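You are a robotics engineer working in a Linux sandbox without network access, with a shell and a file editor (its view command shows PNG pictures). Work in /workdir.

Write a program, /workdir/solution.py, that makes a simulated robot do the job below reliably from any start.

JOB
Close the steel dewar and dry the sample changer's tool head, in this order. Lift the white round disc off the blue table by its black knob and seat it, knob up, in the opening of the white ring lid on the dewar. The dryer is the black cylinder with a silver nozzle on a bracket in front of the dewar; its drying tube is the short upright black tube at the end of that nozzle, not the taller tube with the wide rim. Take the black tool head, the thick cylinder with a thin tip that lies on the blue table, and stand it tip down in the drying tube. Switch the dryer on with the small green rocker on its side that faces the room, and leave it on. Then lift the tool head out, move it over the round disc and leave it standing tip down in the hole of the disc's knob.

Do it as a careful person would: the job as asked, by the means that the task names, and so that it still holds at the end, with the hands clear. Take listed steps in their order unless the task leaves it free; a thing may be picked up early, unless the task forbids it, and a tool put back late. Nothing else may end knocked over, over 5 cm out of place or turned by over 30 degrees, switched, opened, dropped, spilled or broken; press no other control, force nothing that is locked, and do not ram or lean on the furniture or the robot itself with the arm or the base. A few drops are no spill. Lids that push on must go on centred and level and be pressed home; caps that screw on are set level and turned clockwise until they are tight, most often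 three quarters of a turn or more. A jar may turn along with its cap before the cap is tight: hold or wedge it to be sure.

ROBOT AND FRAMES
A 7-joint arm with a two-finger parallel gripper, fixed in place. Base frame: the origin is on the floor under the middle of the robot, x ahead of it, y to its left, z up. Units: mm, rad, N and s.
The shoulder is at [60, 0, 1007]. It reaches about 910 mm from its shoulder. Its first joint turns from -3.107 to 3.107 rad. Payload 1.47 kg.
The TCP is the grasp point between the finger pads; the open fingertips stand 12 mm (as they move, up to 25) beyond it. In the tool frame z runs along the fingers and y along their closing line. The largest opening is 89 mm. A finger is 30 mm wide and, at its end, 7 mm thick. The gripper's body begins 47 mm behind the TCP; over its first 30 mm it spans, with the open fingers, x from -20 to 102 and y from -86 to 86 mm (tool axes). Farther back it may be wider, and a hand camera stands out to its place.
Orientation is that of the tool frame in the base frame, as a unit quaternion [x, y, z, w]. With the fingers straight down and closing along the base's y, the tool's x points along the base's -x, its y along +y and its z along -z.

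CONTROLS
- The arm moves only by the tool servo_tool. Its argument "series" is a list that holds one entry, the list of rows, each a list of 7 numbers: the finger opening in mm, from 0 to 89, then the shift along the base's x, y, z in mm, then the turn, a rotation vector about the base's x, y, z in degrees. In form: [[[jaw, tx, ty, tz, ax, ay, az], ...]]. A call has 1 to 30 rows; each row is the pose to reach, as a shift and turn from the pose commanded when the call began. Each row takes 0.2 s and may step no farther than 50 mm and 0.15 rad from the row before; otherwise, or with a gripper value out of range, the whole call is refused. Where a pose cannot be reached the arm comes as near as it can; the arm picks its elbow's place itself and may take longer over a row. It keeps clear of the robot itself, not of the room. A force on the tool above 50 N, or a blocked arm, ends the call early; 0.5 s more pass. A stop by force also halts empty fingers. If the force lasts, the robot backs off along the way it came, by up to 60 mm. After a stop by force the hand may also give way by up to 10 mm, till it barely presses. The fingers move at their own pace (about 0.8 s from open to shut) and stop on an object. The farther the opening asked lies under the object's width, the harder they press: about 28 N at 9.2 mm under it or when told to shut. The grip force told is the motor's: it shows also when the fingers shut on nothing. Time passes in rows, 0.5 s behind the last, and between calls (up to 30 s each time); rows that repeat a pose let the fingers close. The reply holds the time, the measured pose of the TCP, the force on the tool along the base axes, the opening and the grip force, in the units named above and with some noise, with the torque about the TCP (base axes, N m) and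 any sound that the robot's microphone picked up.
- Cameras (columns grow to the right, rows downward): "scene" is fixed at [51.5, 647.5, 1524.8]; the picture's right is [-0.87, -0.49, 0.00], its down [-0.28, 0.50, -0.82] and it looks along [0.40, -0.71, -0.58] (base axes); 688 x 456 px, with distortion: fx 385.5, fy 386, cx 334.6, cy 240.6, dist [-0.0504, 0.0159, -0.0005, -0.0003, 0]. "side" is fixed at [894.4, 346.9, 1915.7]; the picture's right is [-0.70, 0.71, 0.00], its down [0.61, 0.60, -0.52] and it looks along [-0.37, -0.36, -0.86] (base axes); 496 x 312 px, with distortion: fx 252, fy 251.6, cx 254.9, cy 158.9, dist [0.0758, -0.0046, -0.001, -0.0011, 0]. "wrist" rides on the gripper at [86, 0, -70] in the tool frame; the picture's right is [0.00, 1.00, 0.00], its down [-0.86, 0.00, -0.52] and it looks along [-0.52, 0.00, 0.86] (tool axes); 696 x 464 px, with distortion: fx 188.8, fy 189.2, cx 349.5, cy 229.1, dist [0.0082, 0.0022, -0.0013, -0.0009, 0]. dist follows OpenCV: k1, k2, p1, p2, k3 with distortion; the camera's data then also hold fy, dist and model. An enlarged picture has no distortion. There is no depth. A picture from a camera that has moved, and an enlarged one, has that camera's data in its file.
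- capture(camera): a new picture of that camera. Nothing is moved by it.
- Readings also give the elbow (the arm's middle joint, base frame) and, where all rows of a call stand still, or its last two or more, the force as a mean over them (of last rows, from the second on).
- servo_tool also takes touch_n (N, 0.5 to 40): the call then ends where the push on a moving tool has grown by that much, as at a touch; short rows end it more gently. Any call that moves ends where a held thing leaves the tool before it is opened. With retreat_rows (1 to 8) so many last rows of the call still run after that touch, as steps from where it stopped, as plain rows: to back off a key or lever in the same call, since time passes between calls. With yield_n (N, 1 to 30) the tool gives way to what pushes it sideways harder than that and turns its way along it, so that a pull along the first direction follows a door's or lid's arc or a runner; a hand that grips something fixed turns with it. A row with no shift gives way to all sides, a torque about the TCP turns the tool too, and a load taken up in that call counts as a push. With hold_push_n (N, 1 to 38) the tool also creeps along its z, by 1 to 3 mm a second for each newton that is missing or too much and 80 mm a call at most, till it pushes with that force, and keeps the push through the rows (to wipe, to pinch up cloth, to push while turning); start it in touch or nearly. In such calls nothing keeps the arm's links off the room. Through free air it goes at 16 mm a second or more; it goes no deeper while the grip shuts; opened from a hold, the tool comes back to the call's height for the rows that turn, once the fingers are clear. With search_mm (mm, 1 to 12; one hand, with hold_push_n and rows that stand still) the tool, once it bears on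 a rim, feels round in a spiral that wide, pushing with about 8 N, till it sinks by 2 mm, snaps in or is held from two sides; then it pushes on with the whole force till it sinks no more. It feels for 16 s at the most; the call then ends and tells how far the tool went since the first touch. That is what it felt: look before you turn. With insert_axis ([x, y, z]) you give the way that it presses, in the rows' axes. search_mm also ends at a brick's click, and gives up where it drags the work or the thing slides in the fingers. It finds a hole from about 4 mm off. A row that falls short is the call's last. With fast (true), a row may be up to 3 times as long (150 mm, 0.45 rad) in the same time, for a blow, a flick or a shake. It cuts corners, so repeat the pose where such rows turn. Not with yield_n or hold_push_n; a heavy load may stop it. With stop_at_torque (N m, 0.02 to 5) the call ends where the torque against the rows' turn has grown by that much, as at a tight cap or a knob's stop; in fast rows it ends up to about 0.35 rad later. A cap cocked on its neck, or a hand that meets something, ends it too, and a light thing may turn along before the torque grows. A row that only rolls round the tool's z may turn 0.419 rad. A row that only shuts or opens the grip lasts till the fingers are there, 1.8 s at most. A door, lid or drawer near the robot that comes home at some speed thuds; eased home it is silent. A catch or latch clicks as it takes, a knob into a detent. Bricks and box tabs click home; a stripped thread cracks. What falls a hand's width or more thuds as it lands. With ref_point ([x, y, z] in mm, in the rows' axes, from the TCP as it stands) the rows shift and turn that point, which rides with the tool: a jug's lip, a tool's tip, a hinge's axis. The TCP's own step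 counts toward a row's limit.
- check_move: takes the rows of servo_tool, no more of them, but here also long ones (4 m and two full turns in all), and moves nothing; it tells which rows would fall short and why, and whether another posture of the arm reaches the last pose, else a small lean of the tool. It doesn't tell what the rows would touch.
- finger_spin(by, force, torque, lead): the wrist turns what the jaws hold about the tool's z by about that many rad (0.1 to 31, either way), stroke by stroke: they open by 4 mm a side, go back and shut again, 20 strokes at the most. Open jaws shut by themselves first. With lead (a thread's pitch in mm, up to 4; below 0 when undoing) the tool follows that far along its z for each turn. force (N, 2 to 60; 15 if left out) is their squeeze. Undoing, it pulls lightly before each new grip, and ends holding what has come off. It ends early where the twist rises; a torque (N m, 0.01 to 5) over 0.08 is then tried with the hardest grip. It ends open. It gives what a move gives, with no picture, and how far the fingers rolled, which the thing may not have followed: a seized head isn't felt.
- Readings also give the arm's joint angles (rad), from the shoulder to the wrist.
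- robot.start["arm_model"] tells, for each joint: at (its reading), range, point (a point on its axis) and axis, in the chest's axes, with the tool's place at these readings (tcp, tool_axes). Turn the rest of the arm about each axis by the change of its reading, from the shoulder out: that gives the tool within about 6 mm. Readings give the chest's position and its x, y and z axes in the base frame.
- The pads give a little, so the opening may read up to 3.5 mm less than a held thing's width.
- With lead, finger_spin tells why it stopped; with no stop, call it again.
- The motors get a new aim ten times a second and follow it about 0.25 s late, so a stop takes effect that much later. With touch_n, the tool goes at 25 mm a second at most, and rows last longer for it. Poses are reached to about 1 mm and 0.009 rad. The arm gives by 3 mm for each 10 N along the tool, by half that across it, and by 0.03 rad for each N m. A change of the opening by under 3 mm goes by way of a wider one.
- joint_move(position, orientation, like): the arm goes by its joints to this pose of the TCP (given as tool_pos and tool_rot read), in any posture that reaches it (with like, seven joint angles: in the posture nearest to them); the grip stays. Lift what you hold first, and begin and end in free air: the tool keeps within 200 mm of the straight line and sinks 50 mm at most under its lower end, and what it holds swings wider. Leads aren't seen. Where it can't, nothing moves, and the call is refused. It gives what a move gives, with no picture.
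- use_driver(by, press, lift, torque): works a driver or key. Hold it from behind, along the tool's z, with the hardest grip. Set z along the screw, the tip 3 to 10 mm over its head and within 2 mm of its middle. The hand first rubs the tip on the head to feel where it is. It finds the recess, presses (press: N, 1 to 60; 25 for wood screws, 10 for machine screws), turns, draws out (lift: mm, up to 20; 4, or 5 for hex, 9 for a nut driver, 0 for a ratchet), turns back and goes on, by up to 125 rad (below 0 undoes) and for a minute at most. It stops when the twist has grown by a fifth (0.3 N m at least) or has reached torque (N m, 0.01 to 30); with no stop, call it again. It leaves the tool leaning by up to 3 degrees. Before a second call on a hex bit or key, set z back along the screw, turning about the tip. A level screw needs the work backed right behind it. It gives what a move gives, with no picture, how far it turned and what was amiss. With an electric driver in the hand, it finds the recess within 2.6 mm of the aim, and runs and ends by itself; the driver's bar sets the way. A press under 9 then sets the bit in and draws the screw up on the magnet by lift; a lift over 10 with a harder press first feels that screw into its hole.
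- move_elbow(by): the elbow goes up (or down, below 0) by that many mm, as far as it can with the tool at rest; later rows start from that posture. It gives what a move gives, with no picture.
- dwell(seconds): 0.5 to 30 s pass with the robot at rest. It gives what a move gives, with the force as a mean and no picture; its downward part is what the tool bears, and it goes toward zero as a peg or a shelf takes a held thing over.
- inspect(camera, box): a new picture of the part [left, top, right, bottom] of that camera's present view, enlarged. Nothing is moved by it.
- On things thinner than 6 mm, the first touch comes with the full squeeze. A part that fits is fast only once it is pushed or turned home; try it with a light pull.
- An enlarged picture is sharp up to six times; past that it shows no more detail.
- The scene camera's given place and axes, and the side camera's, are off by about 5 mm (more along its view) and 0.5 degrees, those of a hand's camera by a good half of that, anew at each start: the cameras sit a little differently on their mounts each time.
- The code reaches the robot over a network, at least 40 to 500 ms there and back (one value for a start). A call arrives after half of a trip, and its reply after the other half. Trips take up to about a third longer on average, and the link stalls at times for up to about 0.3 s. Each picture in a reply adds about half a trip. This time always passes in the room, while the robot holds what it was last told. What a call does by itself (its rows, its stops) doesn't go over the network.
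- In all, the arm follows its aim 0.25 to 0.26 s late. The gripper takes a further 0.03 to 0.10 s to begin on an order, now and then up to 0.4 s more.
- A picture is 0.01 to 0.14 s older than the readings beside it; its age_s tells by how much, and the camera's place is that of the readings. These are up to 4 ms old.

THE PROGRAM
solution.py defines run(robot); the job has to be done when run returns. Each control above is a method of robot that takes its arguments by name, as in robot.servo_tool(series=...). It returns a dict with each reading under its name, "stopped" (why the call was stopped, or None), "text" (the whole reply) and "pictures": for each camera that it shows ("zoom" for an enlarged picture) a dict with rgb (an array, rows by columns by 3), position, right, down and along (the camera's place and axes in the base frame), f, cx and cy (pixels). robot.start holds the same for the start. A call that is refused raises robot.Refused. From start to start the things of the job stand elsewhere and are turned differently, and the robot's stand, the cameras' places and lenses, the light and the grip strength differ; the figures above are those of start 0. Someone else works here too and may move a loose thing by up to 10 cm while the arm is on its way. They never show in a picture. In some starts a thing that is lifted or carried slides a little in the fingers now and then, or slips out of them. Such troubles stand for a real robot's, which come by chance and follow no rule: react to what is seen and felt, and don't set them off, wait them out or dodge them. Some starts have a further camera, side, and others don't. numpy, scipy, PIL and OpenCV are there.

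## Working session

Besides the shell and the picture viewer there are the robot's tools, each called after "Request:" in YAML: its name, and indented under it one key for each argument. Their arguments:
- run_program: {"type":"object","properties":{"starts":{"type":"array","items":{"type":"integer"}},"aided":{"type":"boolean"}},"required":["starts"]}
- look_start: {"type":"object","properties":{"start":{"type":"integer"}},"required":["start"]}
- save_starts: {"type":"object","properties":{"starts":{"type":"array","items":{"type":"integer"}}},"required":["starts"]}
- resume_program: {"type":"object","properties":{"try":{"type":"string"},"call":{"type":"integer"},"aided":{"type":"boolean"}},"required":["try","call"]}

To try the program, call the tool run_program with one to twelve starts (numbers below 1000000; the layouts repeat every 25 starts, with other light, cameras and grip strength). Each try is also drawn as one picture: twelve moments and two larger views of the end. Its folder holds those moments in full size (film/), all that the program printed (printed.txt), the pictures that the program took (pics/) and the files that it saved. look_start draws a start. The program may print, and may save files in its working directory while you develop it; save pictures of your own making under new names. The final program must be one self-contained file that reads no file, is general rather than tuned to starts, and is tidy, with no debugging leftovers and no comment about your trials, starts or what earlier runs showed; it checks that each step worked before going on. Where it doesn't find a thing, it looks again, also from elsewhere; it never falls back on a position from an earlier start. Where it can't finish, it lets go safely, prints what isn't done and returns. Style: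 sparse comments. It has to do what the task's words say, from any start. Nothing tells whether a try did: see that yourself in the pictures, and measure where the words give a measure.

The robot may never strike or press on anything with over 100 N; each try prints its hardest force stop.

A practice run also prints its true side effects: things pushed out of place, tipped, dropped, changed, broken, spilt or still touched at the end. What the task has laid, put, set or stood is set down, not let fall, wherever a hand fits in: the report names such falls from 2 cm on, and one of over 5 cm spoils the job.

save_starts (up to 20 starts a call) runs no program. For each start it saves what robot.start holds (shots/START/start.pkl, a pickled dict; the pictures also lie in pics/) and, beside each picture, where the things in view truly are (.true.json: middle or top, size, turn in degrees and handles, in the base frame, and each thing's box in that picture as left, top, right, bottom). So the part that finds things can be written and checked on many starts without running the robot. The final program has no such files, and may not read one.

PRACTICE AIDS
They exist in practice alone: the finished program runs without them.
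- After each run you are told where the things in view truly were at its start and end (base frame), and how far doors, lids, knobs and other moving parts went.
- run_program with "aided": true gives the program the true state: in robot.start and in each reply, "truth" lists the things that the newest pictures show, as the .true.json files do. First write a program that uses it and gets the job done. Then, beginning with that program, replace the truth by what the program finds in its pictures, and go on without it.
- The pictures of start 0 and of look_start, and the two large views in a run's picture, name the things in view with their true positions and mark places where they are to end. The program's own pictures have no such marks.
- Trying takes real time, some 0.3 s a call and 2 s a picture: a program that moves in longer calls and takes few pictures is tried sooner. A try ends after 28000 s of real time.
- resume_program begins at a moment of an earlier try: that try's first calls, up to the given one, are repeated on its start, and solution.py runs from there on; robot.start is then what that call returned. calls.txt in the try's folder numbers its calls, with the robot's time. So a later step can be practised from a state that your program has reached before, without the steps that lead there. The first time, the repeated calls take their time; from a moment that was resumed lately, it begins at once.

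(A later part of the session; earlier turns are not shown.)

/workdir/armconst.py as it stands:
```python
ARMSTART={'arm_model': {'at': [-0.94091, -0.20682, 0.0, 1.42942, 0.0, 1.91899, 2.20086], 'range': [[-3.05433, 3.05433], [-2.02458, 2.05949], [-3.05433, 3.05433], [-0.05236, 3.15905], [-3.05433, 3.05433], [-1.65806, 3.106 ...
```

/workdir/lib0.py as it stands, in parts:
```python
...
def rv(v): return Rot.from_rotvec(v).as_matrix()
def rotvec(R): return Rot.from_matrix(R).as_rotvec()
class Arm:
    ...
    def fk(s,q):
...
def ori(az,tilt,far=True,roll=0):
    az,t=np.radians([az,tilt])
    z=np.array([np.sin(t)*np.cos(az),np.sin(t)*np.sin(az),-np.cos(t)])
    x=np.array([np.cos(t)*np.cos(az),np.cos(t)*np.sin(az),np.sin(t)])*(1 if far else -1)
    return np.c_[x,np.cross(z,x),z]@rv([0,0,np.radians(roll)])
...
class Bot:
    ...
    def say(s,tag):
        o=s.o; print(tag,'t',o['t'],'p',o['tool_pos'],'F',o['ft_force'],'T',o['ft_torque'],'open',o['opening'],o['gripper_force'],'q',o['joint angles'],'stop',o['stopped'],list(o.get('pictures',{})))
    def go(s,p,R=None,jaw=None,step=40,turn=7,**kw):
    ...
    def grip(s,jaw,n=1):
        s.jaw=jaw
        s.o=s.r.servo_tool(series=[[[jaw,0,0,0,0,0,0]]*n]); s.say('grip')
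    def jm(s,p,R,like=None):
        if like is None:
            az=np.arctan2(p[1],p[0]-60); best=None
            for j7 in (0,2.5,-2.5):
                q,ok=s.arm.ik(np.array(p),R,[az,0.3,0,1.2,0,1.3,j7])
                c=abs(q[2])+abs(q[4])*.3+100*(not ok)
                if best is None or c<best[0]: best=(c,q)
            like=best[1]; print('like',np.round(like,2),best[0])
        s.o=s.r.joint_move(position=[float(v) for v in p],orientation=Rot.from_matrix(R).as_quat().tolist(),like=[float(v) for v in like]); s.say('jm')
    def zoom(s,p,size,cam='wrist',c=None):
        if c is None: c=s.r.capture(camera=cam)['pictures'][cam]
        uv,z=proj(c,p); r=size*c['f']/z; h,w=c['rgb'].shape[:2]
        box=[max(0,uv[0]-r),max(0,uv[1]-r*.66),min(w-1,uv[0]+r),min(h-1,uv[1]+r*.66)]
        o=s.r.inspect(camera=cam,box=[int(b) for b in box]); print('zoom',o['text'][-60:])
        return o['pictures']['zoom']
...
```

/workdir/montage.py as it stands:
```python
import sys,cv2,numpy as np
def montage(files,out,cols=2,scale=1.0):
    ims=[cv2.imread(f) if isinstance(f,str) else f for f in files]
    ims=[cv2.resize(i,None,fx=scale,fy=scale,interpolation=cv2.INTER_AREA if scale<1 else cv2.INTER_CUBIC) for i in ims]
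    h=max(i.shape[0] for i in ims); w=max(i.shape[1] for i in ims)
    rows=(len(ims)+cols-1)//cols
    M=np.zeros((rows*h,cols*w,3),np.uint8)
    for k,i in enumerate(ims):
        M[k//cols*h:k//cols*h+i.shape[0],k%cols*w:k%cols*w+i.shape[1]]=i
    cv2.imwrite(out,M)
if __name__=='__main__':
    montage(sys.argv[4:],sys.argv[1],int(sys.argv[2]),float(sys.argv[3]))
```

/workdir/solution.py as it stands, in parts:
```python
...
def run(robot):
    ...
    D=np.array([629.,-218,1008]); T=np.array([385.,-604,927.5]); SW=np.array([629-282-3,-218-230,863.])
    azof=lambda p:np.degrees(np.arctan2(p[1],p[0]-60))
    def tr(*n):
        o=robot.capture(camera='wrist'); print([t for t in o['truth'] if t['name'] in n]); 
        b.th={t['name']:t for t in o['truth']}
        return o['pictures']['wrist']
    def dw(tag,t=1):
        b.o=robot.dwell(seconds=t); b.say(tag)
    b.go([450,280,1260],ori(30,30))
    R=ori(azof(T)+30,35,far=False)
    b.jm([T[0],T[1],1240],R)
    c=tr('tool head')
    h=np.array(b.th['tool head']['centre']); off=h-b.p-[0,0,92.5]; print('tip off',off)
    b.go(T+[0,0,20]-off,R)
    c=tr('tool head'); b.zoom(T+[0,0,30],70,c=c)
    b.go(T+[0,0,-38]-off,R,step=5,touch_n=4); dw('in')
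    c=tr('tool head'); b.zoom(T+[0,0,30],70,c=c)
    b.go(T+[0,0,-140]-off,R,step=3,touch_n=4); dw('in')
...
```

```bash
cd /workdir && python3 - <<'E'
s=open('lib0.py').read()
s=s.replace("""        s.o=s.r.joint_move(position=[float(v) for v in p],orientation=Rot.from_matrix(R).as_quat().tolist(),like=[float(v) for v in like]); s.say('jm')
""","""        q0=np.array(s.o['joint angles']); like=np.array(like)
        n=int(np.ceil(abs(like[0]+like[2]-q0[0]-q0[2])/0.9+1e-6))
        for k in range(1,n+1):
            q=q0+(like-q0)*k/n; pp,RR=s.arm.fk(q)[:2]
            if k==n: pp,RR=p,R
            s.o=s.r.joint_move(position=[float(v) for v in pp],orientation=Rot.from_matrix(RR).as_quat().tolist(),like=[float(v) for v in q]); s.say('jm')
""")
open('lib0.py','w').write(s)
E
cat lib0.py armconst.py main.py > solution.py
```

```text
(no output)
```

Request:
resume_program:
  try: "runs/006_start13"
  call: 37
  aided: true

```text
start 13: the program crashed; ended at 73 s after 3 calls; force stops 0; side effects: tool head is still touched; picture: runs/008_start13/film.png
truly, at the start (base frame, mm): round disc middle [605.0, 170.0, 815.0], turned -171.0 degrees; ring lid seat top [629.0, -218.0, 1008.0], turned -90.0 degrees; tool head middle [602.0, 422.0, 825.0], turned -90.0 degrees; drying tube top [385.0, -604.0, 882.0], turned -90.0 degrees; disc port top [605.0, 170.0, 786.0], turned -171.0 degrees; ring lid middle [629.0, -218.0, 1005.0], turned -90.0 degrees
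truly, at the end (base frame, mm): round disc middle [629.0, -218.0, 1023.0], turned 78.0 degrees; ring lid seat top [629.0, -218.0, 1008.0], turned -90.0 degrees; tool head middle [667.0, -185.0, 1219.0], turned 81.0 degrees; drying tube top [385.0, -604.0, 882.0], turned -90.0 degrees; disc port top [629.0, -218.0, 994.0], turned 78.0 degrees; ring lid middle [629.0, -218.0, 1005.0], turned -90.0 degrees; small spot lamp middle [848.0, -16.0, 943.0], turned -90.0 degrees; right mirror knob middle [945.0, 46.0, 1033.0], turned to 40.0 degrees (shut -150.0, open 150.0)
truly, parts that move: left mirror knob turns from -150 (shut) to 150 (open) degrees: 0 at the start, 0 to 0 on the way, 0 at the end; right mirror knob turns from -150 (shut) to 150 (open) degrees: 40 at the start, 40 to 40 on the way, 40 at the end
go err [0.6 0.3 0.2] 0.58 t 69.3 p [449.4, 279.7, 1259.8] F [-0.1, 1.0, -3.7] T [-0.1, 0.13, 0.0] open 56.2 27.5 q [0.286, -0.3, 0.281, 1.684, 0.056, 1.23, 0.051] stop None []
like [-1.21  0.55  0.03  0.72  0.33  1.37  2.53] 0.13332156480864785
jm t 72.6 p [631.7, -139.6, 1278.1] F [-0.1, 1.0, -3.6] T [0.06, 0.08, -0.02] open 56.2 28.0 q [-0.428, 0.12, 0.12, 1.203, 0.208, 1.304, 1.285] stop None []
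Traceback (most recent call last):
  File "solution.py", line 105, in run
    b.jm([T[0],T[1],1240],R)
    ~~~~^^^^^^^^^^^^^^^^^^^^
  File "solution.py", line 82, in jm
    s.o=s.r.joint_move(position=[float(v) for v in pp],orientation=Rot.from_matrix(RR).as_quat().tolist(),like=[float(v) for v in q]); s.say('jm')
        ~~~~~~~~~~~~~~^^^^^^^^^^^^^^^^^^^^^^^^^^^^^^^^^^^^^^^^^^^^^^^^^^^^^^^^^^^^^^^^^^^^^^^^^^^^^^^^^^^^^^^^^^^^^^^^^^^^^^^^^^^^^^^
Refused: it found no way there; nothing moved
```

```bash
cd /workdir && cp main.py main_tube.py && cat > main.py <<'E'
def run(robot):
    b=Bot(robot); b.arm=Arm(ARMSTART); b.jaw=0
    D=np.array([629.,-218,1008]); T=np.array([385.,-604,927.5]); SW=np.array([629-282-3,-218-230,863.])
    azof=lambda p:np.degrees(np.arctan2(p[1],p[0]-60))
    for p,R in [([T[0],T[1],1240],ori(azof(T)+30,35,far=False)),([T[0],T[1],1200],ori(azof(T)+30,35,far=False)),([T[0]-40,T[1]+70,1240],ori(azof(T)+30,35,far=False)),([T[0]-80,T[1]+140,1240],ori(azof(T)+30,35,far=False))]:
        o=robot.check_move(series=[[[0,*(np.array(p)-b.p).tolist(),*np.degrees(rotvec(R@b.R.T)).tolist()]]])
        print(o)
        try: b.jm(p,R); break
        except robot.Refused as e: print('refused',p,e)
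E
cat lib0.py armconst.py main.py > solution.py
```

```text
(no output)
```

Request:
resume_program:
  try: "runs/008_start13"
  call: 39
  aided: true

```text
start 13: the program ran to its end; ended at 76 s after 4 calls; force stops 0; side effects: tool head is still touched; picture: runs/009_start13/film.png
truly, at the start (base frame, mm): round disc middle [605.0, 170.0, 815.0], turned -171.0 degrees; ring lid seat top [629.0, -218.0, 1008.0], turned -90.0 degrees; tool head middle [602.0, 422.0, 825.0], turned -90.0 degrees; drying tube top [385.0, -604.0, 882.0], turned -90.0 degrees; disc port top [605.0, 170.0, 786.0], turned -171.0 degrees; ring lid middle [629.0, -218.0, 1005.0], turned -90.0 degrees
truly, at the end (base frame, mm): round disc middle [629.0, -218.0, 1023.0], turned 78.0 degrees; ring lid seat top [629.0, -218.0, 1008.0], turned -90.0 degrees; tool head middle [382.0, -604.0, 1118.0], turned -21.0 degrees; drying tube top [385.0, -604.0, 882.0], turned -90.0 degrees; disc port top [629.0, -218.0, 994.0], turned 78.0 degrees; red stop button middle [643.0, -737.0, 860.0], slid to 0.0 (shut 0.0, open 5.0)
truly, parts that move: left mirror knob turns from -150 (shut) to 150 (open) degrees: 0 at the start, 0 to 0 on the way, 0 at the end; right mirror knob turns from -150 (shut) to 150 (open) degrees: 40 at the start, 40 to 40 on the way, 40 at the end; red stop button slides from 0 (shut) to 5 (open) mm: 0 at the start, 0 to 0 on the way, 0 at the end
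 'every row is in reach': '', 'truth': [{'name': 'round disc', 'centre': [629.0, -218.0, 1023.0], 'size': [190.0, 190.0, 31.0], 'yaw': 78.0, 'tilt': 0, 'foot_top_z': [1008.0, 1039.0]}, {'name': 'tool head', 'centre': [667.0, -185.0, 1219.0], 'size': [66.0, 57.0, 185.0], 'yaw': 81.0, 'tilt': 43, 'foot_top_z': [1122.0, 1317.0]}, {'name': 'drying tube', 'top': [385.0, -604.0, 882.0], 'size': [29.0, 29.0], 'yaw': -90.0}, {'name': 'disc port', 'top': [629.0, -218.0, 994.0], 'size': [21.0, 21.0], 'yaw': 78.0}, {'name': 'ring lid', 'centre': [629.0, -218.0, 1005.0], 'size': [316.0, 316.0, 26.0], 'yaw': -90.0, 'tilt': 0, 'foot_top_z': [992.0, 1018.0]}, {'name': 'small spot lamp', 'centre': [848.0, -16.0, 943.0], 'size': [62.0, 43.0, 48.0], 'yaw': -90.0, 'tilt': 0, 'foot_top_z': [918.0, 967.0]}, {'name': 'right mirror knob', 'centre': [945.0, 46.0, 1033.0], 'handles': [[945.0, 46.0, 1033.0]], 'moves': 'turns', 'axis': [1.0, 0.0, 0.0], 'pivot': [960.0, 46.0, 1033.0], 'now': 40.0, 'shut_open': [-150.0, 150.0]}], 'pictures': {}}
like [-1.21  0.55  0.03  0.72  0.33  1.37  2.53] 0.13332156480864785
refused [np.float64(385.0), np.float64(-604.0), 1240] it found no way there; nothing moved
{'stopped': None, 'text': 'every row is in reach', 'every row is in reach': '', 'truth': [{'name': 'round disc', 'centre': [629.0, -218.0, 1023.0], 'size': [190.0, 190.0, 31.0], 'yaw': 78.0, 'tilt': 0, 'foot_top_z': [1008.0, 1039.0]}, {'name': 'tool head', 'centre': [667.0, -185.0, 1219.0], 'size': [66.0, 57.0, 185.0], 'yaw': 81.0, 'tilt': 43, 'foot_top_z': [1122.0, 1317.0]}, {'name': 'drying tube', 'top': [385.0, -604.0, 882.0], 'size': [29.0, 29.0], 'yaw': -90.0}, {'name': 'disc port', 'top': [629.0, -218.0, 994.0], 'size': [21.0, 21.0], 'yaw': 78.0}, {'name': 'ring lid', 'centre': [629.0, -218.0, 1005.0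], 'size': [316.0, 316.0, 26.0], 'yaw': -90.0, 'tilt': 0, 'foot_top_z': [992.0, 1018.0]}, {'name': 'small spot lamp', 'centre': [848.0, -16.0, 943.0], 'size': [62.0, 43.0, 48.0], 'yaw': -90.0, 'tilt': 0, 'foot_top_z': [918.0, 967.0]}, {'name': 'right mirror knob', 'centre': [945.0, 46.0, 1033.0], 'handles': [[945.0, 46.0, 1033.0]], 'moves': 'turns', 'axis': [1.0, 0.0, 0.0], 'pivot': [960.0, 46.0, 1033.0], 'now': 40.0, 'shut_open': [-150.0, 150.0]}], 'pictures': {}}
like [-1.21  0.43  0.04  1.03  0.35  1.19  2.47] 0.1441908871666362
jm t 76.2 p [384.1, -603.8, 1201.0] F [0.2, 1.1, -4.1] T [-0.01, 0.02, -0.01] open 56.2 27.5 q [-1.185, 0.421, 0.0, 1.035, 0.37, 1.192, 2.463] stop None []
```

```bash
cd /workdir && tail -6 runs/009_start13/calls.txt; python3 - <<'E'
s=open('main_tube.py').read()
s=s.replace("    b.go([450,280,1260],ori(30,30))\n","").replace("    b.jm([T[0],T[1],1240],R)\n","")
open('main.py','w').write(s)
E
cat lib0.py armconst.py main.py > solution.py
```

```text
37 66.9 s capture
38 69.3 s servo_tool
39 72.6 s joint_move
40 72.9 s check_move
41 73.7 s check_move
42 76.2 s joint_move
```

Request:
resume_program:
  try: "runs/009_start13"
  call: 42
  aided: true

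```text
start 13: the program ran to its end; ended at 126 s after 36 calls; force stops 0; side effects: none; picture: runs/010_start13/film.png
truly, at the start (base frame, mm): round disc middle [605.0, 170.0, 815.0], turned -171.0 degrees; ring lid seat top [629.0, -218.0, 1008.0], turned -90.0 degrees; tool head middle [602.0, 422.0, 825.0], turned -90.0 degrees; drying tube top [385.0, -604.0, 882.0], turned -90.0 degrees; disc port top [605.0, 170.0, 786.0], turned -171.0 degrees; ring lid middle [629.0, -218.0, 1005.0], turned -90.0 degrees
truly, at the end (base frame, mm): round disc middle [629.0, -218.0, 1023.0], turned 78.0 degrees; ring lid seat top [629.0, -218.0, 1008.0], turned -90.0 degrees; tool head middle [384.0, -606.0, 975.0], turned -20.0 degrees; drying tube top [385.0, -604.0, 882.0], turned -90.0 degrees; dryer switch middle [347.0, -448.0, 863.0], turned to -12.0 degrees (shut 12.0, open -12.0); disc port top [629.0, -218.0, 994.0], turned 78.0 degrees; arm power lead middle [609.0, -599.0, 804.0]; arm signal lead middle [605.0, -627.0, 802.0]; arm power plug middle [660.0, -583.0, 816.0], turned -157.0 degrees
truly, parts that move: left mirror knob turns from -150 (shut) to 150 (open) degrees: 0 at the start, 0 to 0 on the way, 0 at the end; right mirror knob turns from -150 (shut) to 150 (open) degrees: 40 at the start, 40 to 40 on the way, 40 at the end; red stop button slides from 0 (shut) to 5 (open) mm: 0 at the start, 0 to 0 on the way, 0 at the end; dryer switch turns from 12 (shut) to -12 (open) degrees: 12 at the start, -12 to 12 on the way, -12 at the end
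-2.33] stop stopped in row 21: the force on the tool changed by as much as was asked; the commanded pose now lies on the row's line, as far along as the tool got []
t: 118.0
tool_pos: [316.8, -443.5, 872.0]
tool_rot: [0.884, -0.075, 0.46, 0.038]
ft_force: [-0.3, 0.3, -0.4]
ft_torque: [0.01, 0.0, 0.0]
opening: 0.0
gripper_force: 22.3
joint angles: [-1.223, 0.19, -0.091, 2.313, 1.487, 0.862, -2.33]
elbow: [94.3, -102.7, 1288.9]
joints allow a turn about the tool's z of: [5.411, -0.698]
chest position: [-0.1, -0.1, 1006.9]
chest axes: [[1.0, 0.0, 0.0], [0.0, 1.0, 0.0], [0.0, 0.0, 1.0]]
heard: click
stopped in row 21: the force on the tool changed by as much as was asked; the commanded pose now lies on the row's line, as far along as the tool got
edge [ 344.95659555 -448.46476748  870.29201562]
[{'name': 'dryer switch', 'centre': [347.0, -448.0, 863.0], 'handles': [[344.0, -448.0, 864.0]], 'moves': 'turns', 'axis': [0.0, -1.0, 0.0], 'pivot': [349.0, -448.0, 863.0], 'now': -12.0, 'shut_open': [12.0, -12.0]}]
zoom 4.58 times; it has an f, cx and cy of its own
go err [-0.8 -0.8  0.6] 0.53 t 120.4 p [256.6, -442.2, 870.1] F [0.8, 0.3, 0.4] T [-0.01, 0.01, 0.03] open 0.0 22.8 q [-1.3, 0.162, -0.175, 2.358, 1.403, 0.958, -2.382] stop None []
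t: 120.4
tool_pos: [256.6, -442.2, 870.1]
tool_rot: [0.882, -0.076, 0.463, 0.043]
ft_force: [0.8, 0.3, 0.4]
ft_torque: [-0.01, 0.01, 0.03]
opening: 0.0
gripper_force: 22.8
joint angles: [-1.3, 0.162, -0.175, 2.358, 1.403, 0.958, -2.382]
elbow: [78.4, -100.5, 1289.6]
joints allow a turn about the tool's z of: [5.411, -0.524]
chest position: [-0.1, -0.1, 1006.9]
chest axes: [[1.0, 0.0, 0.0], [0.0, 1.0, 0.0], [0.0, 0.0, 1.0]]
[{'name': 'dryer switch', 'centre': [347.0, -448.0, 863.0], 'handles': [[344.0, -448.0, 864.0]], 'moves': 'turns', 'axis': [0.0, -1.0, 0.0], 'pivot': [349.0, -448.0, 863.0], 'now': -12.0, 'shut_open': [12.0, -12.0]}]
zoom 5.44 times; it has an f, cx and cy of its own
x t 125.4 p [256.8, -442.4, 870.1] F [-0.2, 0.3, -0.1] T [0.03, 0.0, 0.01] open 0.0 22.2 q [-1.3, 0.162, -0.175, 2.356, 1.403, 0.958, -2.381] stop None []
t: 125.4
tool_pos: [256.8, -442.4, 870.1]
tool_rot: [0.883, -0.076, 0.462, 0.043]
ft_force: [-0.2, 0.3, -0.1]
mean force: [0.14, 0.1, -0.02]
ft_torque: [0.03, 0.0, 0.01]
opening: 0.0
gripper_force: 22.2
joint angles: [-1.3, 0.162, -0.175, 2.356, 1.403, 0.958, -2.381]
elbow: [77.6, -97.3, 1289.2]
chest position: [-0.1, -0.1, 1006.9]
chest axes: [[1.0, 0.0, 0.0], [0.0, 1.0, 0.0], [0.0, 0.0, 1.0]]
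```

```bash
cd /workdir && d=$(ls -d runs/* | tail -1); cat $d/printed.txt | cut -c1-260;  python3 montage.py v/m1.png 4 0.7 $(ls $d/pics/*zoom.png | grep -v 000_)
```

```text
[{'name': 'tool head', 'centre': [383.0, -604.0, 1119.0], 'size': [66.0, 57.0, 185.0], 'yaw': -20.0, 'tilt': 1, 'foot_top_z': [1026.0, 1212.0]}]
tip off [-1.100e+00 -1.000e-01 -1.736e+02]
go err [-0.4 -2.2 -0.8] 0.31 t 77.7 p [386.5, -601.7, 1121.9] F [-0.3, 0.2, -4.5] T [-0.02, 0.04, 0.01] open 56.2 27.7 q [-1.154, 0.349, -0.016, 1.36, 0.419, 0.958, 2.368] stop None []
[{'name': 'tool head', 'centre': [384.0, -603.0, 1038.0], 'size': [66.0, 57.0, 185.0], 'yaw': -20.0, 'tilt': 0, 'foot_top_z': [946.0, 1131.0]}]
zoom 4.51 times; it has an f, cx and cy of its own
go err [0.1 2.3 0.6] 0.31 t 82.8 p [386.0, -606.2, 1062.5] F [-0.1, 0.1, -4.9] T [0.01, -0.01, -0.01] open 56.2 27.5 q [-1.148, 0.365, -0.014, 1.499, 0.468, 0.817, 2.292] stop None []
in t 84.7 p [386.3, -606.2, 1062.5] F [0.5, 0.6, -4.0] T [0.01, 0.03, 0.01] open 56.2 27.7 q [-1.148, 0.365, -0.014, 1.499, 0.469, 0.815, 2.292] stop None []
[{'name': 'tool head', 'centre': [384.0, -606.0, 981.0], 'size': [66.0, 57.0, 185.0], 'yaw': -20.0, 'tilt': 0, 'foot_top_z': [888.0, 1073.0]}]
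zoom 3.83 times; it has an f, cx and cy of its own
go err [ -0.5   1.9 -95.8] 0.31 t 87.6 p [386.6, -605.8, 1056.9] F [0.1, 0.2, -2.5] T [0.0, -0.01, 0.0] open 56.2 27.8 q [-1.145, 0.367, -0.014, 1.513, 0.475, 0.801, 2.285] stop stopped in row 4: the force on the tool changed by as much as was asked; the comma
in t 89.5 p [386.6, -605.8, 1056.9] F [-0.3, -0.3, -3.8] T [0.0, 0.01, 0.0] open 56.2 28.0 q [-1.145, 0.367, -0.014, 1.513, 0.475, 0.803, 2.285] stop None []
tip [ 385.5 -605.9  883.3]
[{'name': 'tool head', 'centre': [384.0, -606.0, 975.0], 'size': [66.0, 57.0, 185.0], 'yaw': -20.0, 'tilt': 0, 'foot_top_z': [882.0, 1068.0]}]
zoom 3.77 times; it has an f, cx and cy of its own
grip t 92.0 p [385.9, -606.4, 1056.8] F [0.0, -0.3, 0.0] T [0.01, -0.01, 0.03] open 88.5 0.0 q [-1.148, 0.365, -0.012, 1.52, 0.483, 0.791, 2.274] stop None []
open t 93.9 p [385.9, -606.4, 1056.7] F [-1.0, -0.9, -0.1] T [0.01, 0.0, -0.03] open 88.5 0.1 q [-1.148, 0.365, -0.012, 1.52, 0.483, 0.791, 2.274] stop None []
[{'name': 'tool head', 'centre': [384.0, -606.0, 975.0], 'size': [66.0, 57.0, 185.0], 'yaw': -20.0, 'tilt': 0, 'foot_top_z': [882.0, 1067.0]}]
zoom 3.75 times; it has an f, cx and cy of its own
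go err [-1.5  0.1  1.2] 0.11 t 97.2 p [348.4, -582.4, 1121.0] F [-0.6, -0.4, 0.2] T [0.0, 0.02, -0.02] open 88.5 0.1 q [-1.173, 0.225, -0.049, 1.531, 0.469, 0.937, 2.283] stop None []
[{'name': 'tool head', 'centre': [384.0, -606.0, 975.0], 'size': [66.0, 57.0, 185.0], 'yaw': -20.0, 'tilt': 0, 'foot_top_z': [882.0, 1067.0]}]
zoom 2.48 times; it has an f, cx and cy of its own
zoom 7.33 times; it has an f, cx and cy of its own
go err [ 1.2 -0.4 -0.6] 0.24 t 100.9 p [317.2, -582.0, 1181.6] F [-0.3, 0.0, 0.9] T [-0.02, 0.01, -0.02] open 0.0 22.4 q [-1.21, 0.216, -0.086, 1.368, 0.461, 1.126, 2.293] stop None []
like [-1.41 -0.2  -0.12  2.21  1.04  1.14 -1.83] 0.43133133209528507
jm t 106.6 p [245.6, -443.2, 1070.8] F [-0.5, 0.1, 0.0] T [0.01, -0.03, 0.01] open 0.0 22.6 q [-1.288, -0.201, -0.229, 2.21, 1.025, 1.122, -1.817] stop None []
go err [ 0.2 -0.2 -0.5] 0.19 t 109.5 p [255.6, -442.8, 871.2] F [-0.1, 0.8, 0.1] T [0.03, 0.0, 0.01] open 0.0 22.1 q [-1.318, 0.161, -0.157, 2.353, 1.388, 0.955, -2.361] stop None []
[{'name': 'dryer switch', 'centre': [347.0, -448.0, 863.0], 'handles': [[344.0, -448.0, 862.0]], 'moves': 'turns', 'axis': [0.0, -1.0, 0.0], 'pivot': [349.0, -448.0, 863.0], 'now': 12.0, 'shut_open': [12.0, -12.0]}]
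zoom 5.45 times; it has an f, cx and cy of its own
go err [0.4 0.1 0.9] 0.15 t 111.8 p [300.4, -443.1, 869.8] F [0.1, -1.1, 1.0] T [-0.03, -0.03, 0.0] open 0.0 23.0 q [-1.246, 0.18, -0.106, 2.332, 1.471, 0.878, -2.342] stop None []
[{'name': 'dryer switch', 'centre': [347.0, -448.0, 863.0], 'handles': [[344.0, -448.0, 862.0]], 'moves': 'turns', 'axis': [0.0, -1.0, 0.0], 'pivot': [349.0, -448.0, 863.0], 'now': 12.0, 'shut_open': [12.0, -12.0]}]
zoom 4.74 times; it has an f, cx and cy of its own
go err [ 7.   0.5 -1.3] 0.37 t 118.0 p [316.8, -443.5, 872.0] F [-0.3, 0.3, -0.4] T [0.01, 0.0, 0.0] open 0.0 22.3 q [-1.223, 0.19, -0.091, 2.313, 1.487, 0.862, -2.33] stop stopped in row 21: the force on the tool changed by as much as was asked; the commanded
t: 118.0
tool_pos: [316.8, -443.5, 872.0]
tool_rot: [0.884, -0.075, 0.46, 0.038]
ft_force: [-0.3, 0.3, -0.4]
ft_torque: [0.01, 0.0, 0.0]
opening: 0.0
gripper_force: 22.3
joint angles: [-1.223, 0.19, -0.091, 2.313, 1.487, 0.862, -2.33]
elbow: [94.3, -102.7, 1288.9]
joints allow a turn about the tool's z of: [5.411, -0.698]
chest position: [-0.1, -0.1, 1006.9]
chest axes: [[1.0, 0.0, 0.0], [0.0, 1.0, 0.0], [0.0, 0.0, 1.0]]
heard: click
stopped in row 21: the force on the tool changed by as much as was asked; the commanded pose now lies on the row's line, as far along as the tool got
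edge [ 344.95659555 -448.46476748  870.29201562]
[{'name': 'dryer switch', 'centre': [347.0, -448.0, 863.0], 'handles': [[344.0, -448.0, 864.0]], 'moves': 'turns', 'axis': [0.0, -1.0, 0.0], 'pivot': [349.0, -448.0, 863.0], 'now': -12.0, 'shut_open': [12.0, -12.0]}]
zoom 4.58 times; it has an f, cx and cy of its own
go err [-0.8 -0.8  0.6] 0.53 t 120.4 p [256.6, -442.2, 870.1] F [0.8, 0.3, 0.4] T [-0.01, 0.01, 0.03] open 0.0 22.8 q [-1.3, 0.162, -0.175, 2.358, 1.403, 0.958, -2.382] stop None []
t: 120.4
tool_pos: [256.6, -442.2, 870.1]
tool_rot: [0.882, -0.076, 0.463, 0.043]
ft_force: [0.8, 0.3, 0.4]
ft_torque: [-0.01, 0.01, 0.03]
opening: 0.0
gripper_force: 22.8
joint angles: [-1.3, 0.162, -0.175, 2.358, 1.403, 0.958, -2.382]
elbow: [78.4, -100.5, 1289.6]
joints allow a turn about the tool's z of: [5.411, -0.524]
chest position: [-0.1, -0.1, 1006.9]
chest axes: [[1.0, 0.0, 0.0], [0.0, 1.0, 0.0], [0.0, 0.0, 1.0]]
[{'name': 'dryer switch', 'centre': [347.0, -448.0, 863.0], 'handles': [[344.0, -448.0, 864.0]], 'moves': 'turns', 'axis': [0.0, -1.0, 0.0], 'pivot': [349.0, -448.0, 863.0], 'now': -12.0, 'shut_open': [12.0, -12.0]}]
zoom 5.44 times; it has an f, cx and cy of its own
x t 125.4 p [256.8, -442.4, 870.1] F [-0.2, 0.3, -0.1] T [0.03, 0.0, 0.01] open 0.0 22.2 q [-1.3, 0.162, -0.175, 2.356, 1.403, 0.958, -2.381] stop None []
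t: 125.4
tool_pos: [256.8, -442.4, 870.1]
tool_rot: [0.883, -0.076, 0.462, 0.043]
ft_force: [-0.2, 0.3, -0.1]
mean force: [0.14, 0.1, -0.02]
ft_torque: [0.03, 0.0, 0.01]
opening: 0.0
gripper_force: 22.2
joint angles: [-1.3, 0.162, -0.175, 2.356, 1.403, 0.958, -2.381]
elbow: [77.6, -97.3, 1289.2]
chest position: [-0.1, -0.1, 1006.9]
chest axes: [[1.0, 0.0, 0.0], [0.0, 1.0, 0.0], [0.0, 0.0, 1.0]]
```

View /workdir/v/m1.png

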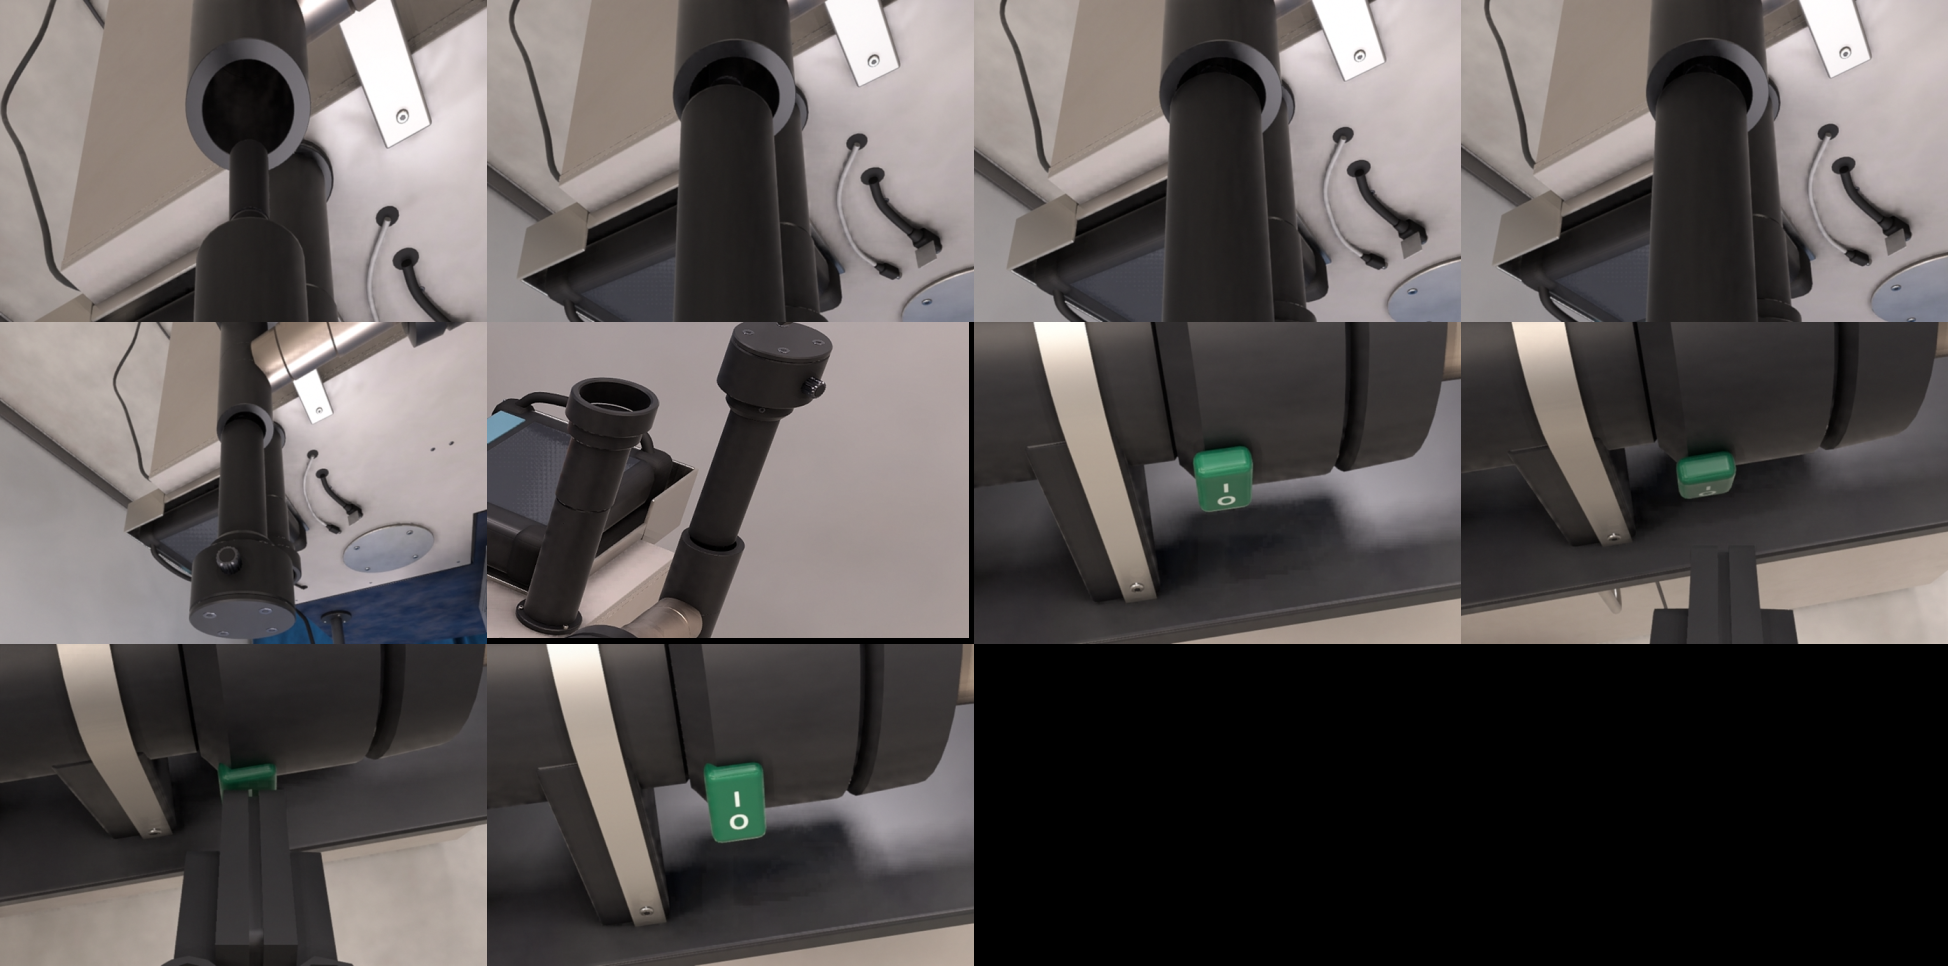

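```bash
cd /workdir && cat > main.py <<'E'
def run(robot):
    b=Bot(robot); b.arm=Arm(ARMSTART); b.jaw=0
    D=np.array([629.,-218,1008]); T=np.array([385.,-604,927.5])
    azof=lambda p:np.degrees(np.arctan2(p[1],p[0]-60))
    def tr(*n):
        o=robot.capture(camera='wrist'); print([(t['centre'],t['tilt']) for t in o['truth'] if t['name'] in n]); 
        b.th={t['name']:t for t in o['truth']}
        return o['pictures']['wrist']
    def dw(tag,t=1):
        b.o=robot.dwell(seconds=t); b.say(tag)
    R=ori(azof(T)+30,35,far=False)
    off=np.array([-2.2,-0.3,-174.6])
    b.go(T+[0,0,20]-off,R)
    for depth in (10,30,40):
        b.go(T+[0,0,-depth]-off,R,step=5,touch_n=4)
        for d in ([1,0,0],[-1,0,0],[0,1,0],[0,-1,0])[:4 if depth==30 else 2]:
            b.go(T+[0,0,-depth]-off+np.array(d)*14,R,step=1,touch_n=2); print('PROBE',depth,d,np.round(b.p+off-T,1),bool(b.o['stopped']))
            b.go(T+[0,0,-depth]-off,R)
    for d in ([0,0,0],[0.5,0,0],[0,0.5,0],[-0.5,-0.5,0],[3,0,0]):
        b.go(T+[0,0,-40]-off+d,R);b.go(T+[0,0,-40]-off+d,R)
        b.go(T+[0,0,-70]-off+d,R,step=2,touch_n=8); print('DOWN',d,np.round(b.p+off-T,1),b.o['ft_force'],b.o['ft_torque'])
        c=tr('tool head'); b.zoom(T,40,c=c)
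E
cat lib0.py armconst.py main.py > solution.py
```

```text
(no output)
```

Request:
resume_program:
  try: "runs/009_start13"
  call: 42
  aided: true

```text
start 13: the program ran to its end; ended at 148 s after 45 calls; force stops 0; side effects: tool head is still touched; picture: runs/011_start13/film.png
truly, at the start (base frame, mm): round disc middle [605.0, 170.0, 815.0], turned -171.0 degrees; ring lid seat top [629.0, -218.0, 1008.0], turned -90.0 degrees; tool head middle [602.0, 422.0, 825.0], turned -90.0 degrees; drying tube top [385.0, -604.0, 882.0], turned -90.0 degrees; disc port top [605.0, 170.0, 786.0], turned -171.0 degrees; ring lid middle [629.0, -218.0, 1005.0], turned -90.0 degrees
truly, at the end (base frame, mm): round disc middle [629.0, -218.0, 1023.0], turned 78.0 degrees; ring lid seat top [629.0, -218.0, 1008.0], turned -90.0 degrees; tool head middle [388.0, -603.0, 975.0], turned -20.0 degrees; drying tube top [385.0, -604.0, 882.0], turned -90.0 degrees; disc port top [629.0, -218.0, 994.0], turned 78.0 degrees; arm signal lead middle [605.0, -627.0, 802.0]; arm power lead middle [609.0, -599.0, 804.0]; control pendant middle [592.0, -762.0, 835.0], turned -90.0 degrees; red stop button middle [643.0, -737.0, 860.0], slid to 0.0 (shut 0.0, open 5.0); arm power plug middle [660.0, -583.0, 816.0], turned -157.0 degrees; arm signal plug middle [690.0, -621.0, 805.0], turned -153.0 degrees
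truly, parts that move: red stop button slides from 0 (shut) to 5 (open) mm: 0 at the start, 0 to 0 on the way, 0 at the end
] T [0.03, 0.0, 0.02] open 56.2 27.6 q [-1.108, 0.361, -0.061, 1.503, 0.49, 0.827, 2.286] stop None []
go err [ 0.  -0.7  0.8] 0.19 t 133.3 p [387.2, -602.5, 1061.3] F [0.3, 0.1, -4.7] T [-0.02, 0.03, 0.01] open 56.2 27.7 q [-1.107, 0.353, -0.059, 1.522, 0.492, 0.805, 2.279] stop None []
go err [  0.2  -0.6 -24.9] 0.22 t 135.7 p [387.0, -602.6, 1057.0] F [-0.9, 0.5, -2.3] T [-0.01, 0.06, 0.01] open 56.2 27.6 q [-1.105, 0.354, -0.061, 1.532, 0.501, 0.792, 2.269] stop stopped in row 7: the force on the tool changed by as much as was asked; the commanded pose now lies on the row's line, as far along as the tool got []
DOWN [0, 0.5, 0] [ -0.2   1.1 -45.1] [-0.9, 0.5, -2.3] [-0.01, 0.06, 0.01]
[([385.0, -602.0, 975.0], 0)]
zoom 7.20 times; it has an f, cx and cy of its own
go err [-0.8  0.5  0.1] 0.24 t 137.8 p [387.5, -604.7, 1062.0] F [0.0, -0.4, -4.4] T [0.01, 0.0, -0.02] open 56.2 27.5 q [-1.105, 0.358, -0.063, 1.513, 0.497, 0.806, 2.274] stop None []
go err [-0.3  0.  -0.3] 0.60 t 138.9 p [387.0, -604.2, 1062.4] F [0.6, -0.9, -4.3] T [-0.01, 0.02, 0.02] open 56.2 28.0 q [-1.112, 0.361, -0.059, 1.506, 0.51, 0.822, 2.262] stop None []
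go err [  0.3   0.1 -25. ] 0.46 t 141.1 p [386.4, -604.3, 1057.1] F [0.3, 0.6, -2.0] T [-0.01, 0.04, 0.0] open 56.2 27.8 q [-1.11, 0.361, -0.061, 1.52, 0.515, 0.808, 2.255] stop stopped in row 7: the force on the tool changed by as much as was asked; the commanded pose now lies on the row's line, as far along as the tool got []
DOWN [-0.5, -0.5, 0] [ -0.8  -0.6 -45. ] [0.3, 0.6, -2.0] [-0.01, 0.04, 0.0]
[([385.0, -603.0, 975.0], 0)]
zoom 7.20 times; it has an f, cx and cy of its own
go err [0.2 0.5 0.3] 0.26 t 143.3 p [390.0, -604.2, 1061.8] F [-0.2, -0.7, -3.9] T [-0.03, -0.01, 0.01] open 56.2 28.0 q [-1.096, 0.361, -0.07, 1.51, 0.494, 0.808, 2.281] stop None []
go err [-0.1 -1.2 -0.6] 0.22 t 144.4 p [390.3, -602.5, 1062.7] F [-0.6, -0.5, -4.0] T [-0.02, 0.02, 0.02] open 56.2 27.4 q [-1.094, 0.356, -0.068, 1.515, 0.494, 0.806, 2.283] stop None []
go err [  0.   -0.2 -25. ] 0.22 t 146.7 p [390.2, -603.5, 1057.1] F [-0.9, -0.2, -1.1] T [-0.04, -0.07, 0.0] open 56.2 27.8 q [-1.093, 0.361, -0.07, 1.524, 0.503, 0.794, 2.272] stop stopped in row 7: the force on the tool changed by as much as was asked; the commanded pose now lies on the row's line, as far along as the tool got []
DOWN [3, 0, 0] [  3.    0.2 -45. ] [-0.9, -0.2, -1.1] [-0.04, -0.07, 0.0]
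[([388.0, -603.0, 975.0], 0)]
zoom 7.05 times; it has an f, cx and cy of its own
```

```bash
cd /workdir && d=$(ls -d runs/* | tail -1); grep -E "^(PROBE|DOWN|\[)" $d/printed.txt | cut -c1-260;  python3 montage.py v/m1.png 3 0.8 $(ls $d/pics/*zoom.png | grep -v 000_)
```

```text
PROBE 10 [1, 0, 0] [ 10.3  -0.8 -10.5] True
PROBE 10 [-1, 0, 0] [-13.2   0.5 -10.6] False
PROBE 30 [1, 0, 0] [  8.3   0.2 -30.3] True
PROBE 30 [-1, 0, 0] [-12.8  -0.9 -29.8] False
PROBE 30 [0, 1, 0] [ -0.5   9.1 -30. ] True
PROBE 30 [0, -1, 0] [  0.9  -8.3 -29.9] True
PROBE 40 [1, 0, 0] [  8.8   0.5 -39.7] True
PROBE 40 [-1, 0, 0] [-12.1   0.3 -41.7] True
DOWN [0, 0, 0] [  0.   -0.4 -44.9] [-0.2, -0.3, -1.4] [0.0, 0.0, -0.01]
[([385.0, -604.0, 975.0], 0)]
DOWN [0.5, 0, 0] [  0.3  -0.4 -45.1] [-0.3, -0.5, -1.2] [-0.02, 0.0, 0.0]
[([386.0, -604.0, 975.0], 0)]
DOWN [0, 0.5, 0] [ -0.2   1.1 -45.1] [-0.9, 0.5, -2.3] [-0.01, 0.06, 0.01]
[([385.0, -602.0, 975.0], 0)]
DOWN [-0.5, -0.5, 0] [ -0.8  -0.6 -45. ] [0.3, 0.6, -2.0] [-0.01, 0.04, 0.0]
[([385.0, -603.0, 975.0], 0)]
DOWN [3, 0, 0] [  3.    0.2 -45. ] [-0.9, -0.2, -1.1] [-0.04, -0.07, 0.0]
[([388.0, -603.0, 975.0], 0)]
```

View /workdir/v/m1.png

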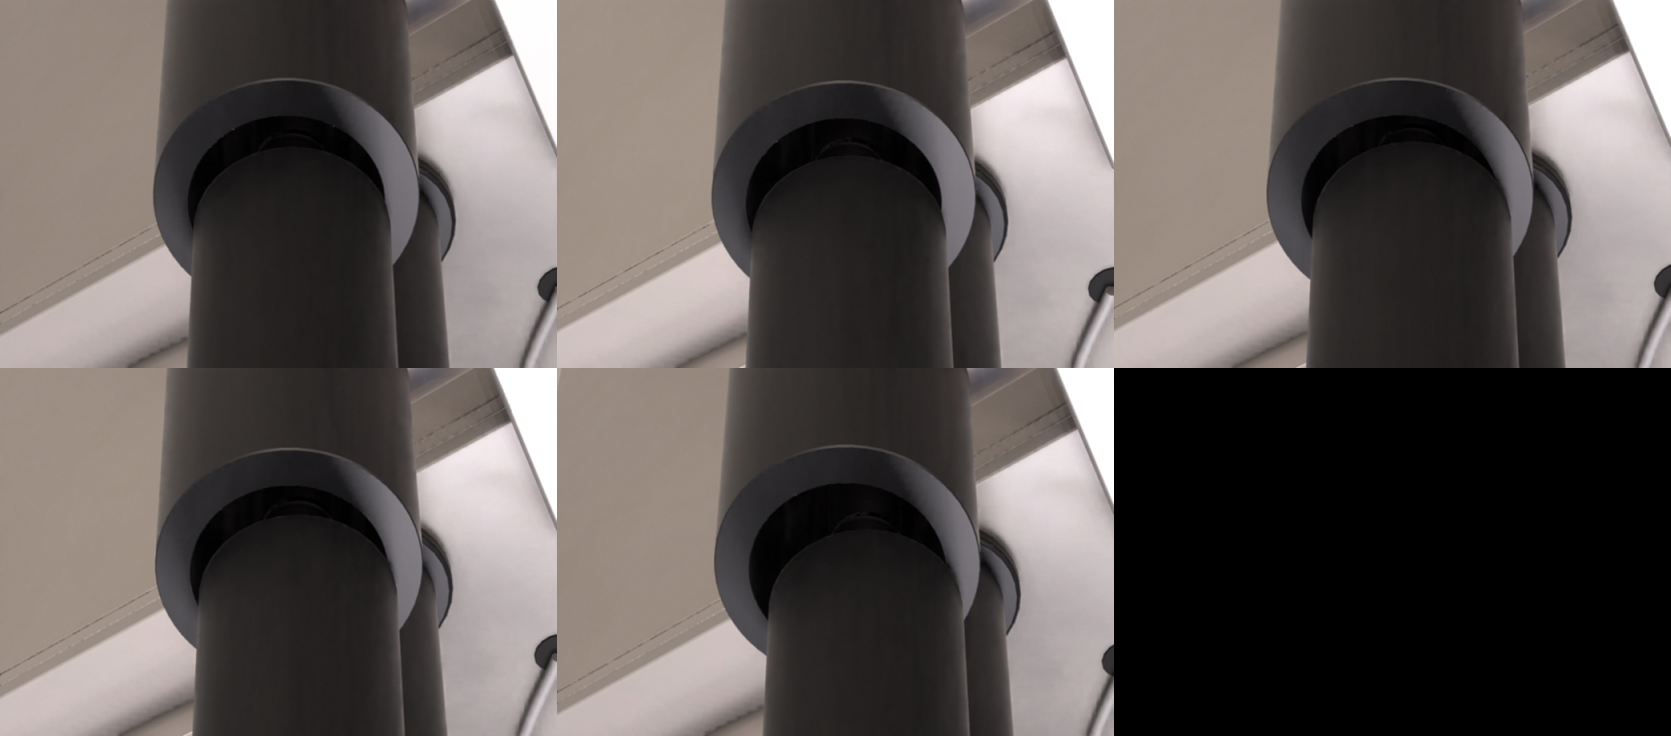

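```bash
cd /workdir && cat > main.py <<'E'
def run(robot):
    b=Bot(robot); b.arm=Arm(ARMSTART); b.jaw=0
    D=np.array([629.,-218,1008]); T=np.array([385.,-604,927.5])
    azof=lambda p:np.degrees(np.arctan2(p[1],p[0]-60))
    def tr(*n):
        o=robot.capture(camera='wrist'); print('TRUE',[(t['centre'],t['tilt']) for t in o['truth'] if t['name'] in n]); 
        b.th={t['name']:t for t in o['truth']}
        return o['pictures']['wrist']
    def dw(tag,t=1):
        b.o=robot.dwell(seconds=t); b.say(tag)
    R0=ori(azof(T)+30,35,far=False)
    off0=np.array([-2.2,-0.3,-174.6])
    b.go(T+[0,0,20]-off0,R0)
    for d,tilt in (([0,0,0],0),([0,6,0],0),([0,0,0],2),([0,0,0],3),([0,0,0],4),([0,0,0],6)):
        Q=rv(np.radians(tilt)*R0[:,1]); R=Q@R0; off=Q@off0
        b.go(T+[0,0,-36]-off+d,R);b.go(T+[0,0,-36]-off+d,R)
        b.go(T+[0,0,-70]-off+d,R,step=2,touch_n=5); print('DOWN',d,tilt,np.round(b.p+off-T,1),b.o['ft_force'],b.o['ft_torque'])
        c=tr('tool head')
        b.grip(89); dw('open',2); c=tr('tool head'); b.zoom(T,40,c=c); b.zoom(T+[0,0,50],150,'scene')
        b.grip(0)
        c=tr('tool head')
        b.go(b.p+[0,0,8],R)
        h=np.array(b.th['tool head']['centre'])
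E
cat lib0.py armconst.py main.py > solution.py
```

```text
(no output)
```

Request:
resume_program:
  try: "runs/009_start13"
  call: 42
  aided: true

```text
start 13: the program ran to its end; ended at 172 s after 79 calls; force stops 0; side effects: tool head is still touched; picture: runs/012_start13/film.png
truly, at the start (base frame, mm): round disc middle [605.0, 170.0, 815.0], turned -171.0 degrees; ring lid seat top [629.0, -218.0, 1008.0], turned -90.0 degrees; tool head middle [602.0, 422.0, 825.0], turned -90.0 degrees; drying tube top [385.0, -604.0, 882.0], turned -90.0 degrees; disc port top [605.0, 170.0, 786.0], turned -171.0 degrees; ring lid middle [629.0, -218.0, 1005.0], turned -90.0 degrees
truly, at the end (base frame, mm): round disc middle [629.0, -218.0, 1023.0], turned 78.0 degrees; ring lid seat top [629.0, -218.0, 1008.0], turned -90.0 degrees; tool head middle [386.0, -603.0, 982.0], turned -21.0 degrees; drying tube top [385.0, -604.0, 882.0], turned -90.0 degrees; disc port top [629.0, -218.0, 994.0], turned 78.0 degrees; arm signal lead middle [605.0, -627.0, 802.0]; arm power lead middle [609.0, -599.0, 804.0]; red stop button middle [643.0, -737.0, 860.0], slid to 0.0 (shut 0.0, open 5.0); control pendant middle [592.0, -762.0, 835.0], turned -90.0 degrees; arm power plug middle [660.0, -583.0, 816.0], turned -157.0 degrees; arm signal plug middle [690.0, -621.0, 805.0], turned -153.0 degrees
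truly, parts that move: red stop button slides from 0 (shut) to 5 (open) mm: 0 at the start, 0 to 0 on the way, 0 at the end
1.0, 975.0], 5)]
grip t 148.2 p [397.5, -610.1, 1059.8] F [0.7, 0.6, -0.3] T [-0.02, 0.0, -0.02] open 88.8 0.1 q [-1.089, 0.431, -0.066, 1.386, 0.407, 0.902, 2.37] stop None []
open t 151.1 p [397.5, -610.1, 1059.4] F [-0.1, 0.3, -0.4] T [0.02, -0.02, -0.03] open 88.8 0.0 q [-1.089, 0.431, -0.066, 1.386, 0.407, 0.902, 2.37] stop None []
TRUE [([379.0, -602.0, 975.0], 6)]
zoom 7.12 times; it has an f, cx and cy of its own
zoom 7.33 times; it has an f, cx and cy of its own
grip t 155.5 p [397.0, -610.4, 1060.1] F [0.7, -0.3, 2.0] T [0.03, -0.03, -0.01] open 55.3 27.5 q [-1.091, 0.429, -0.068, 1.386, 0.407, 0.901, 2.37] stop None []
TRUE [([380.0, -601.0, 975.0], 6)]
go err [-0.7  0.2  3.3] 0.18 t 157.1 p [397.7, -610.6, 1064.8] F [-0.2, -0.3, -3.9] T [0.0, -0.01, -0.03] open 55.3 28.1 q [-1.093, 0.435, -0.068, 1.365, 0.407, 0.922, 2.367] stop None []
go err [ 1.   0.7 -3.3] 0.22 t 158.2 p [401.7, -614.0, 1068.3] F [0.8, -0.5, -3.8] T [-0.02, -0.1, -0.03] open 55.3 27.7 q [-1.08, 0.476, -0.08, 1.279, 0.372, 0.986, 2.407] stop None []
go err [-0.7 -0.2  0.7] 0.20 t 159.2 p [403.4, -613.1, 1064.3] F [-0.5, 0.7, -3.6] T [-0.06, -0.06, 0.0] open 55.3 27.7 q [-1.077, 0.475, -0.079, 1.293, 0.374, 0.974, 2.403] stop None []
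go err [ -1.3  -0.8 -28.4] 0.29 t 161.3 p [404.0, -612.5, 1059.4] F [-0.4, 0.4, -1.1] T [-0.01, -0.06, -0.04] open 55.3 27.8 q [-1.073, 0.476, -0.082, 1.304, 0.375, 0.963, 2.402] stop stopped in row 6: the force on the tool changed by as much as was asked; the commanded pose now lies on the row's line, as far along as the tool got []
DOWN [0, 0, 0] 6 [  1.3   0.8 -41.6] [-0.4, 0.4, -1.1] [-0.01, -0.06, -0.04]
TRUE [([384.0, -601.0, 975.0], 3)]
grip t 163.4 p [404.0, -612.6, 1059.4] F [0.0, -0.1, -0.6] T [0.01, 0.01, 0.0] open 88.7 0.2 q [-1.079, 0.478, -0.079, 1.3, 0.384, 0.97, 2.4] stop None []
open t 166.2 p [404.0, -612.6, 1059.4] F [-0.1, -0.3, 0.7] T [0.0, -0.03, 0.0] open 88.7 0.1 q [-1.079, 0.478, -0.079, 1.3, 0.384, 0.97, 2.4] stop None []
TRUE [([386.0, -602.0, 975.0], 0)]
zoom 6.98 times; it has an f, cx and cy of its own
zoom 7.33 times; it has an f, cx and cy of its own
grip t 170.4 p [404.0, -612.5, 1059.4] F [-0.3, 1.0, -0.4] T [0.0, -0.01, 0.06] open 55.1 28.0 q [-1.077, 0.478, -0.079, 1.3, 0.382, 0.97, 2.4] stop None []
TRUE [([386.0, -602.0, 975.0], 0)]
go err [0.  0.  2.1] 0.50 t 172.1 p [404.0, -612.5, 1065.3] F [0.2, -0.1, -4.2] T [0.0, -0.09, 0.0] open 55.7 27.7 q [-1.07, 0.468, -0.084, 1.307, 0.377, 0.96, 2.41] stop None []
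```

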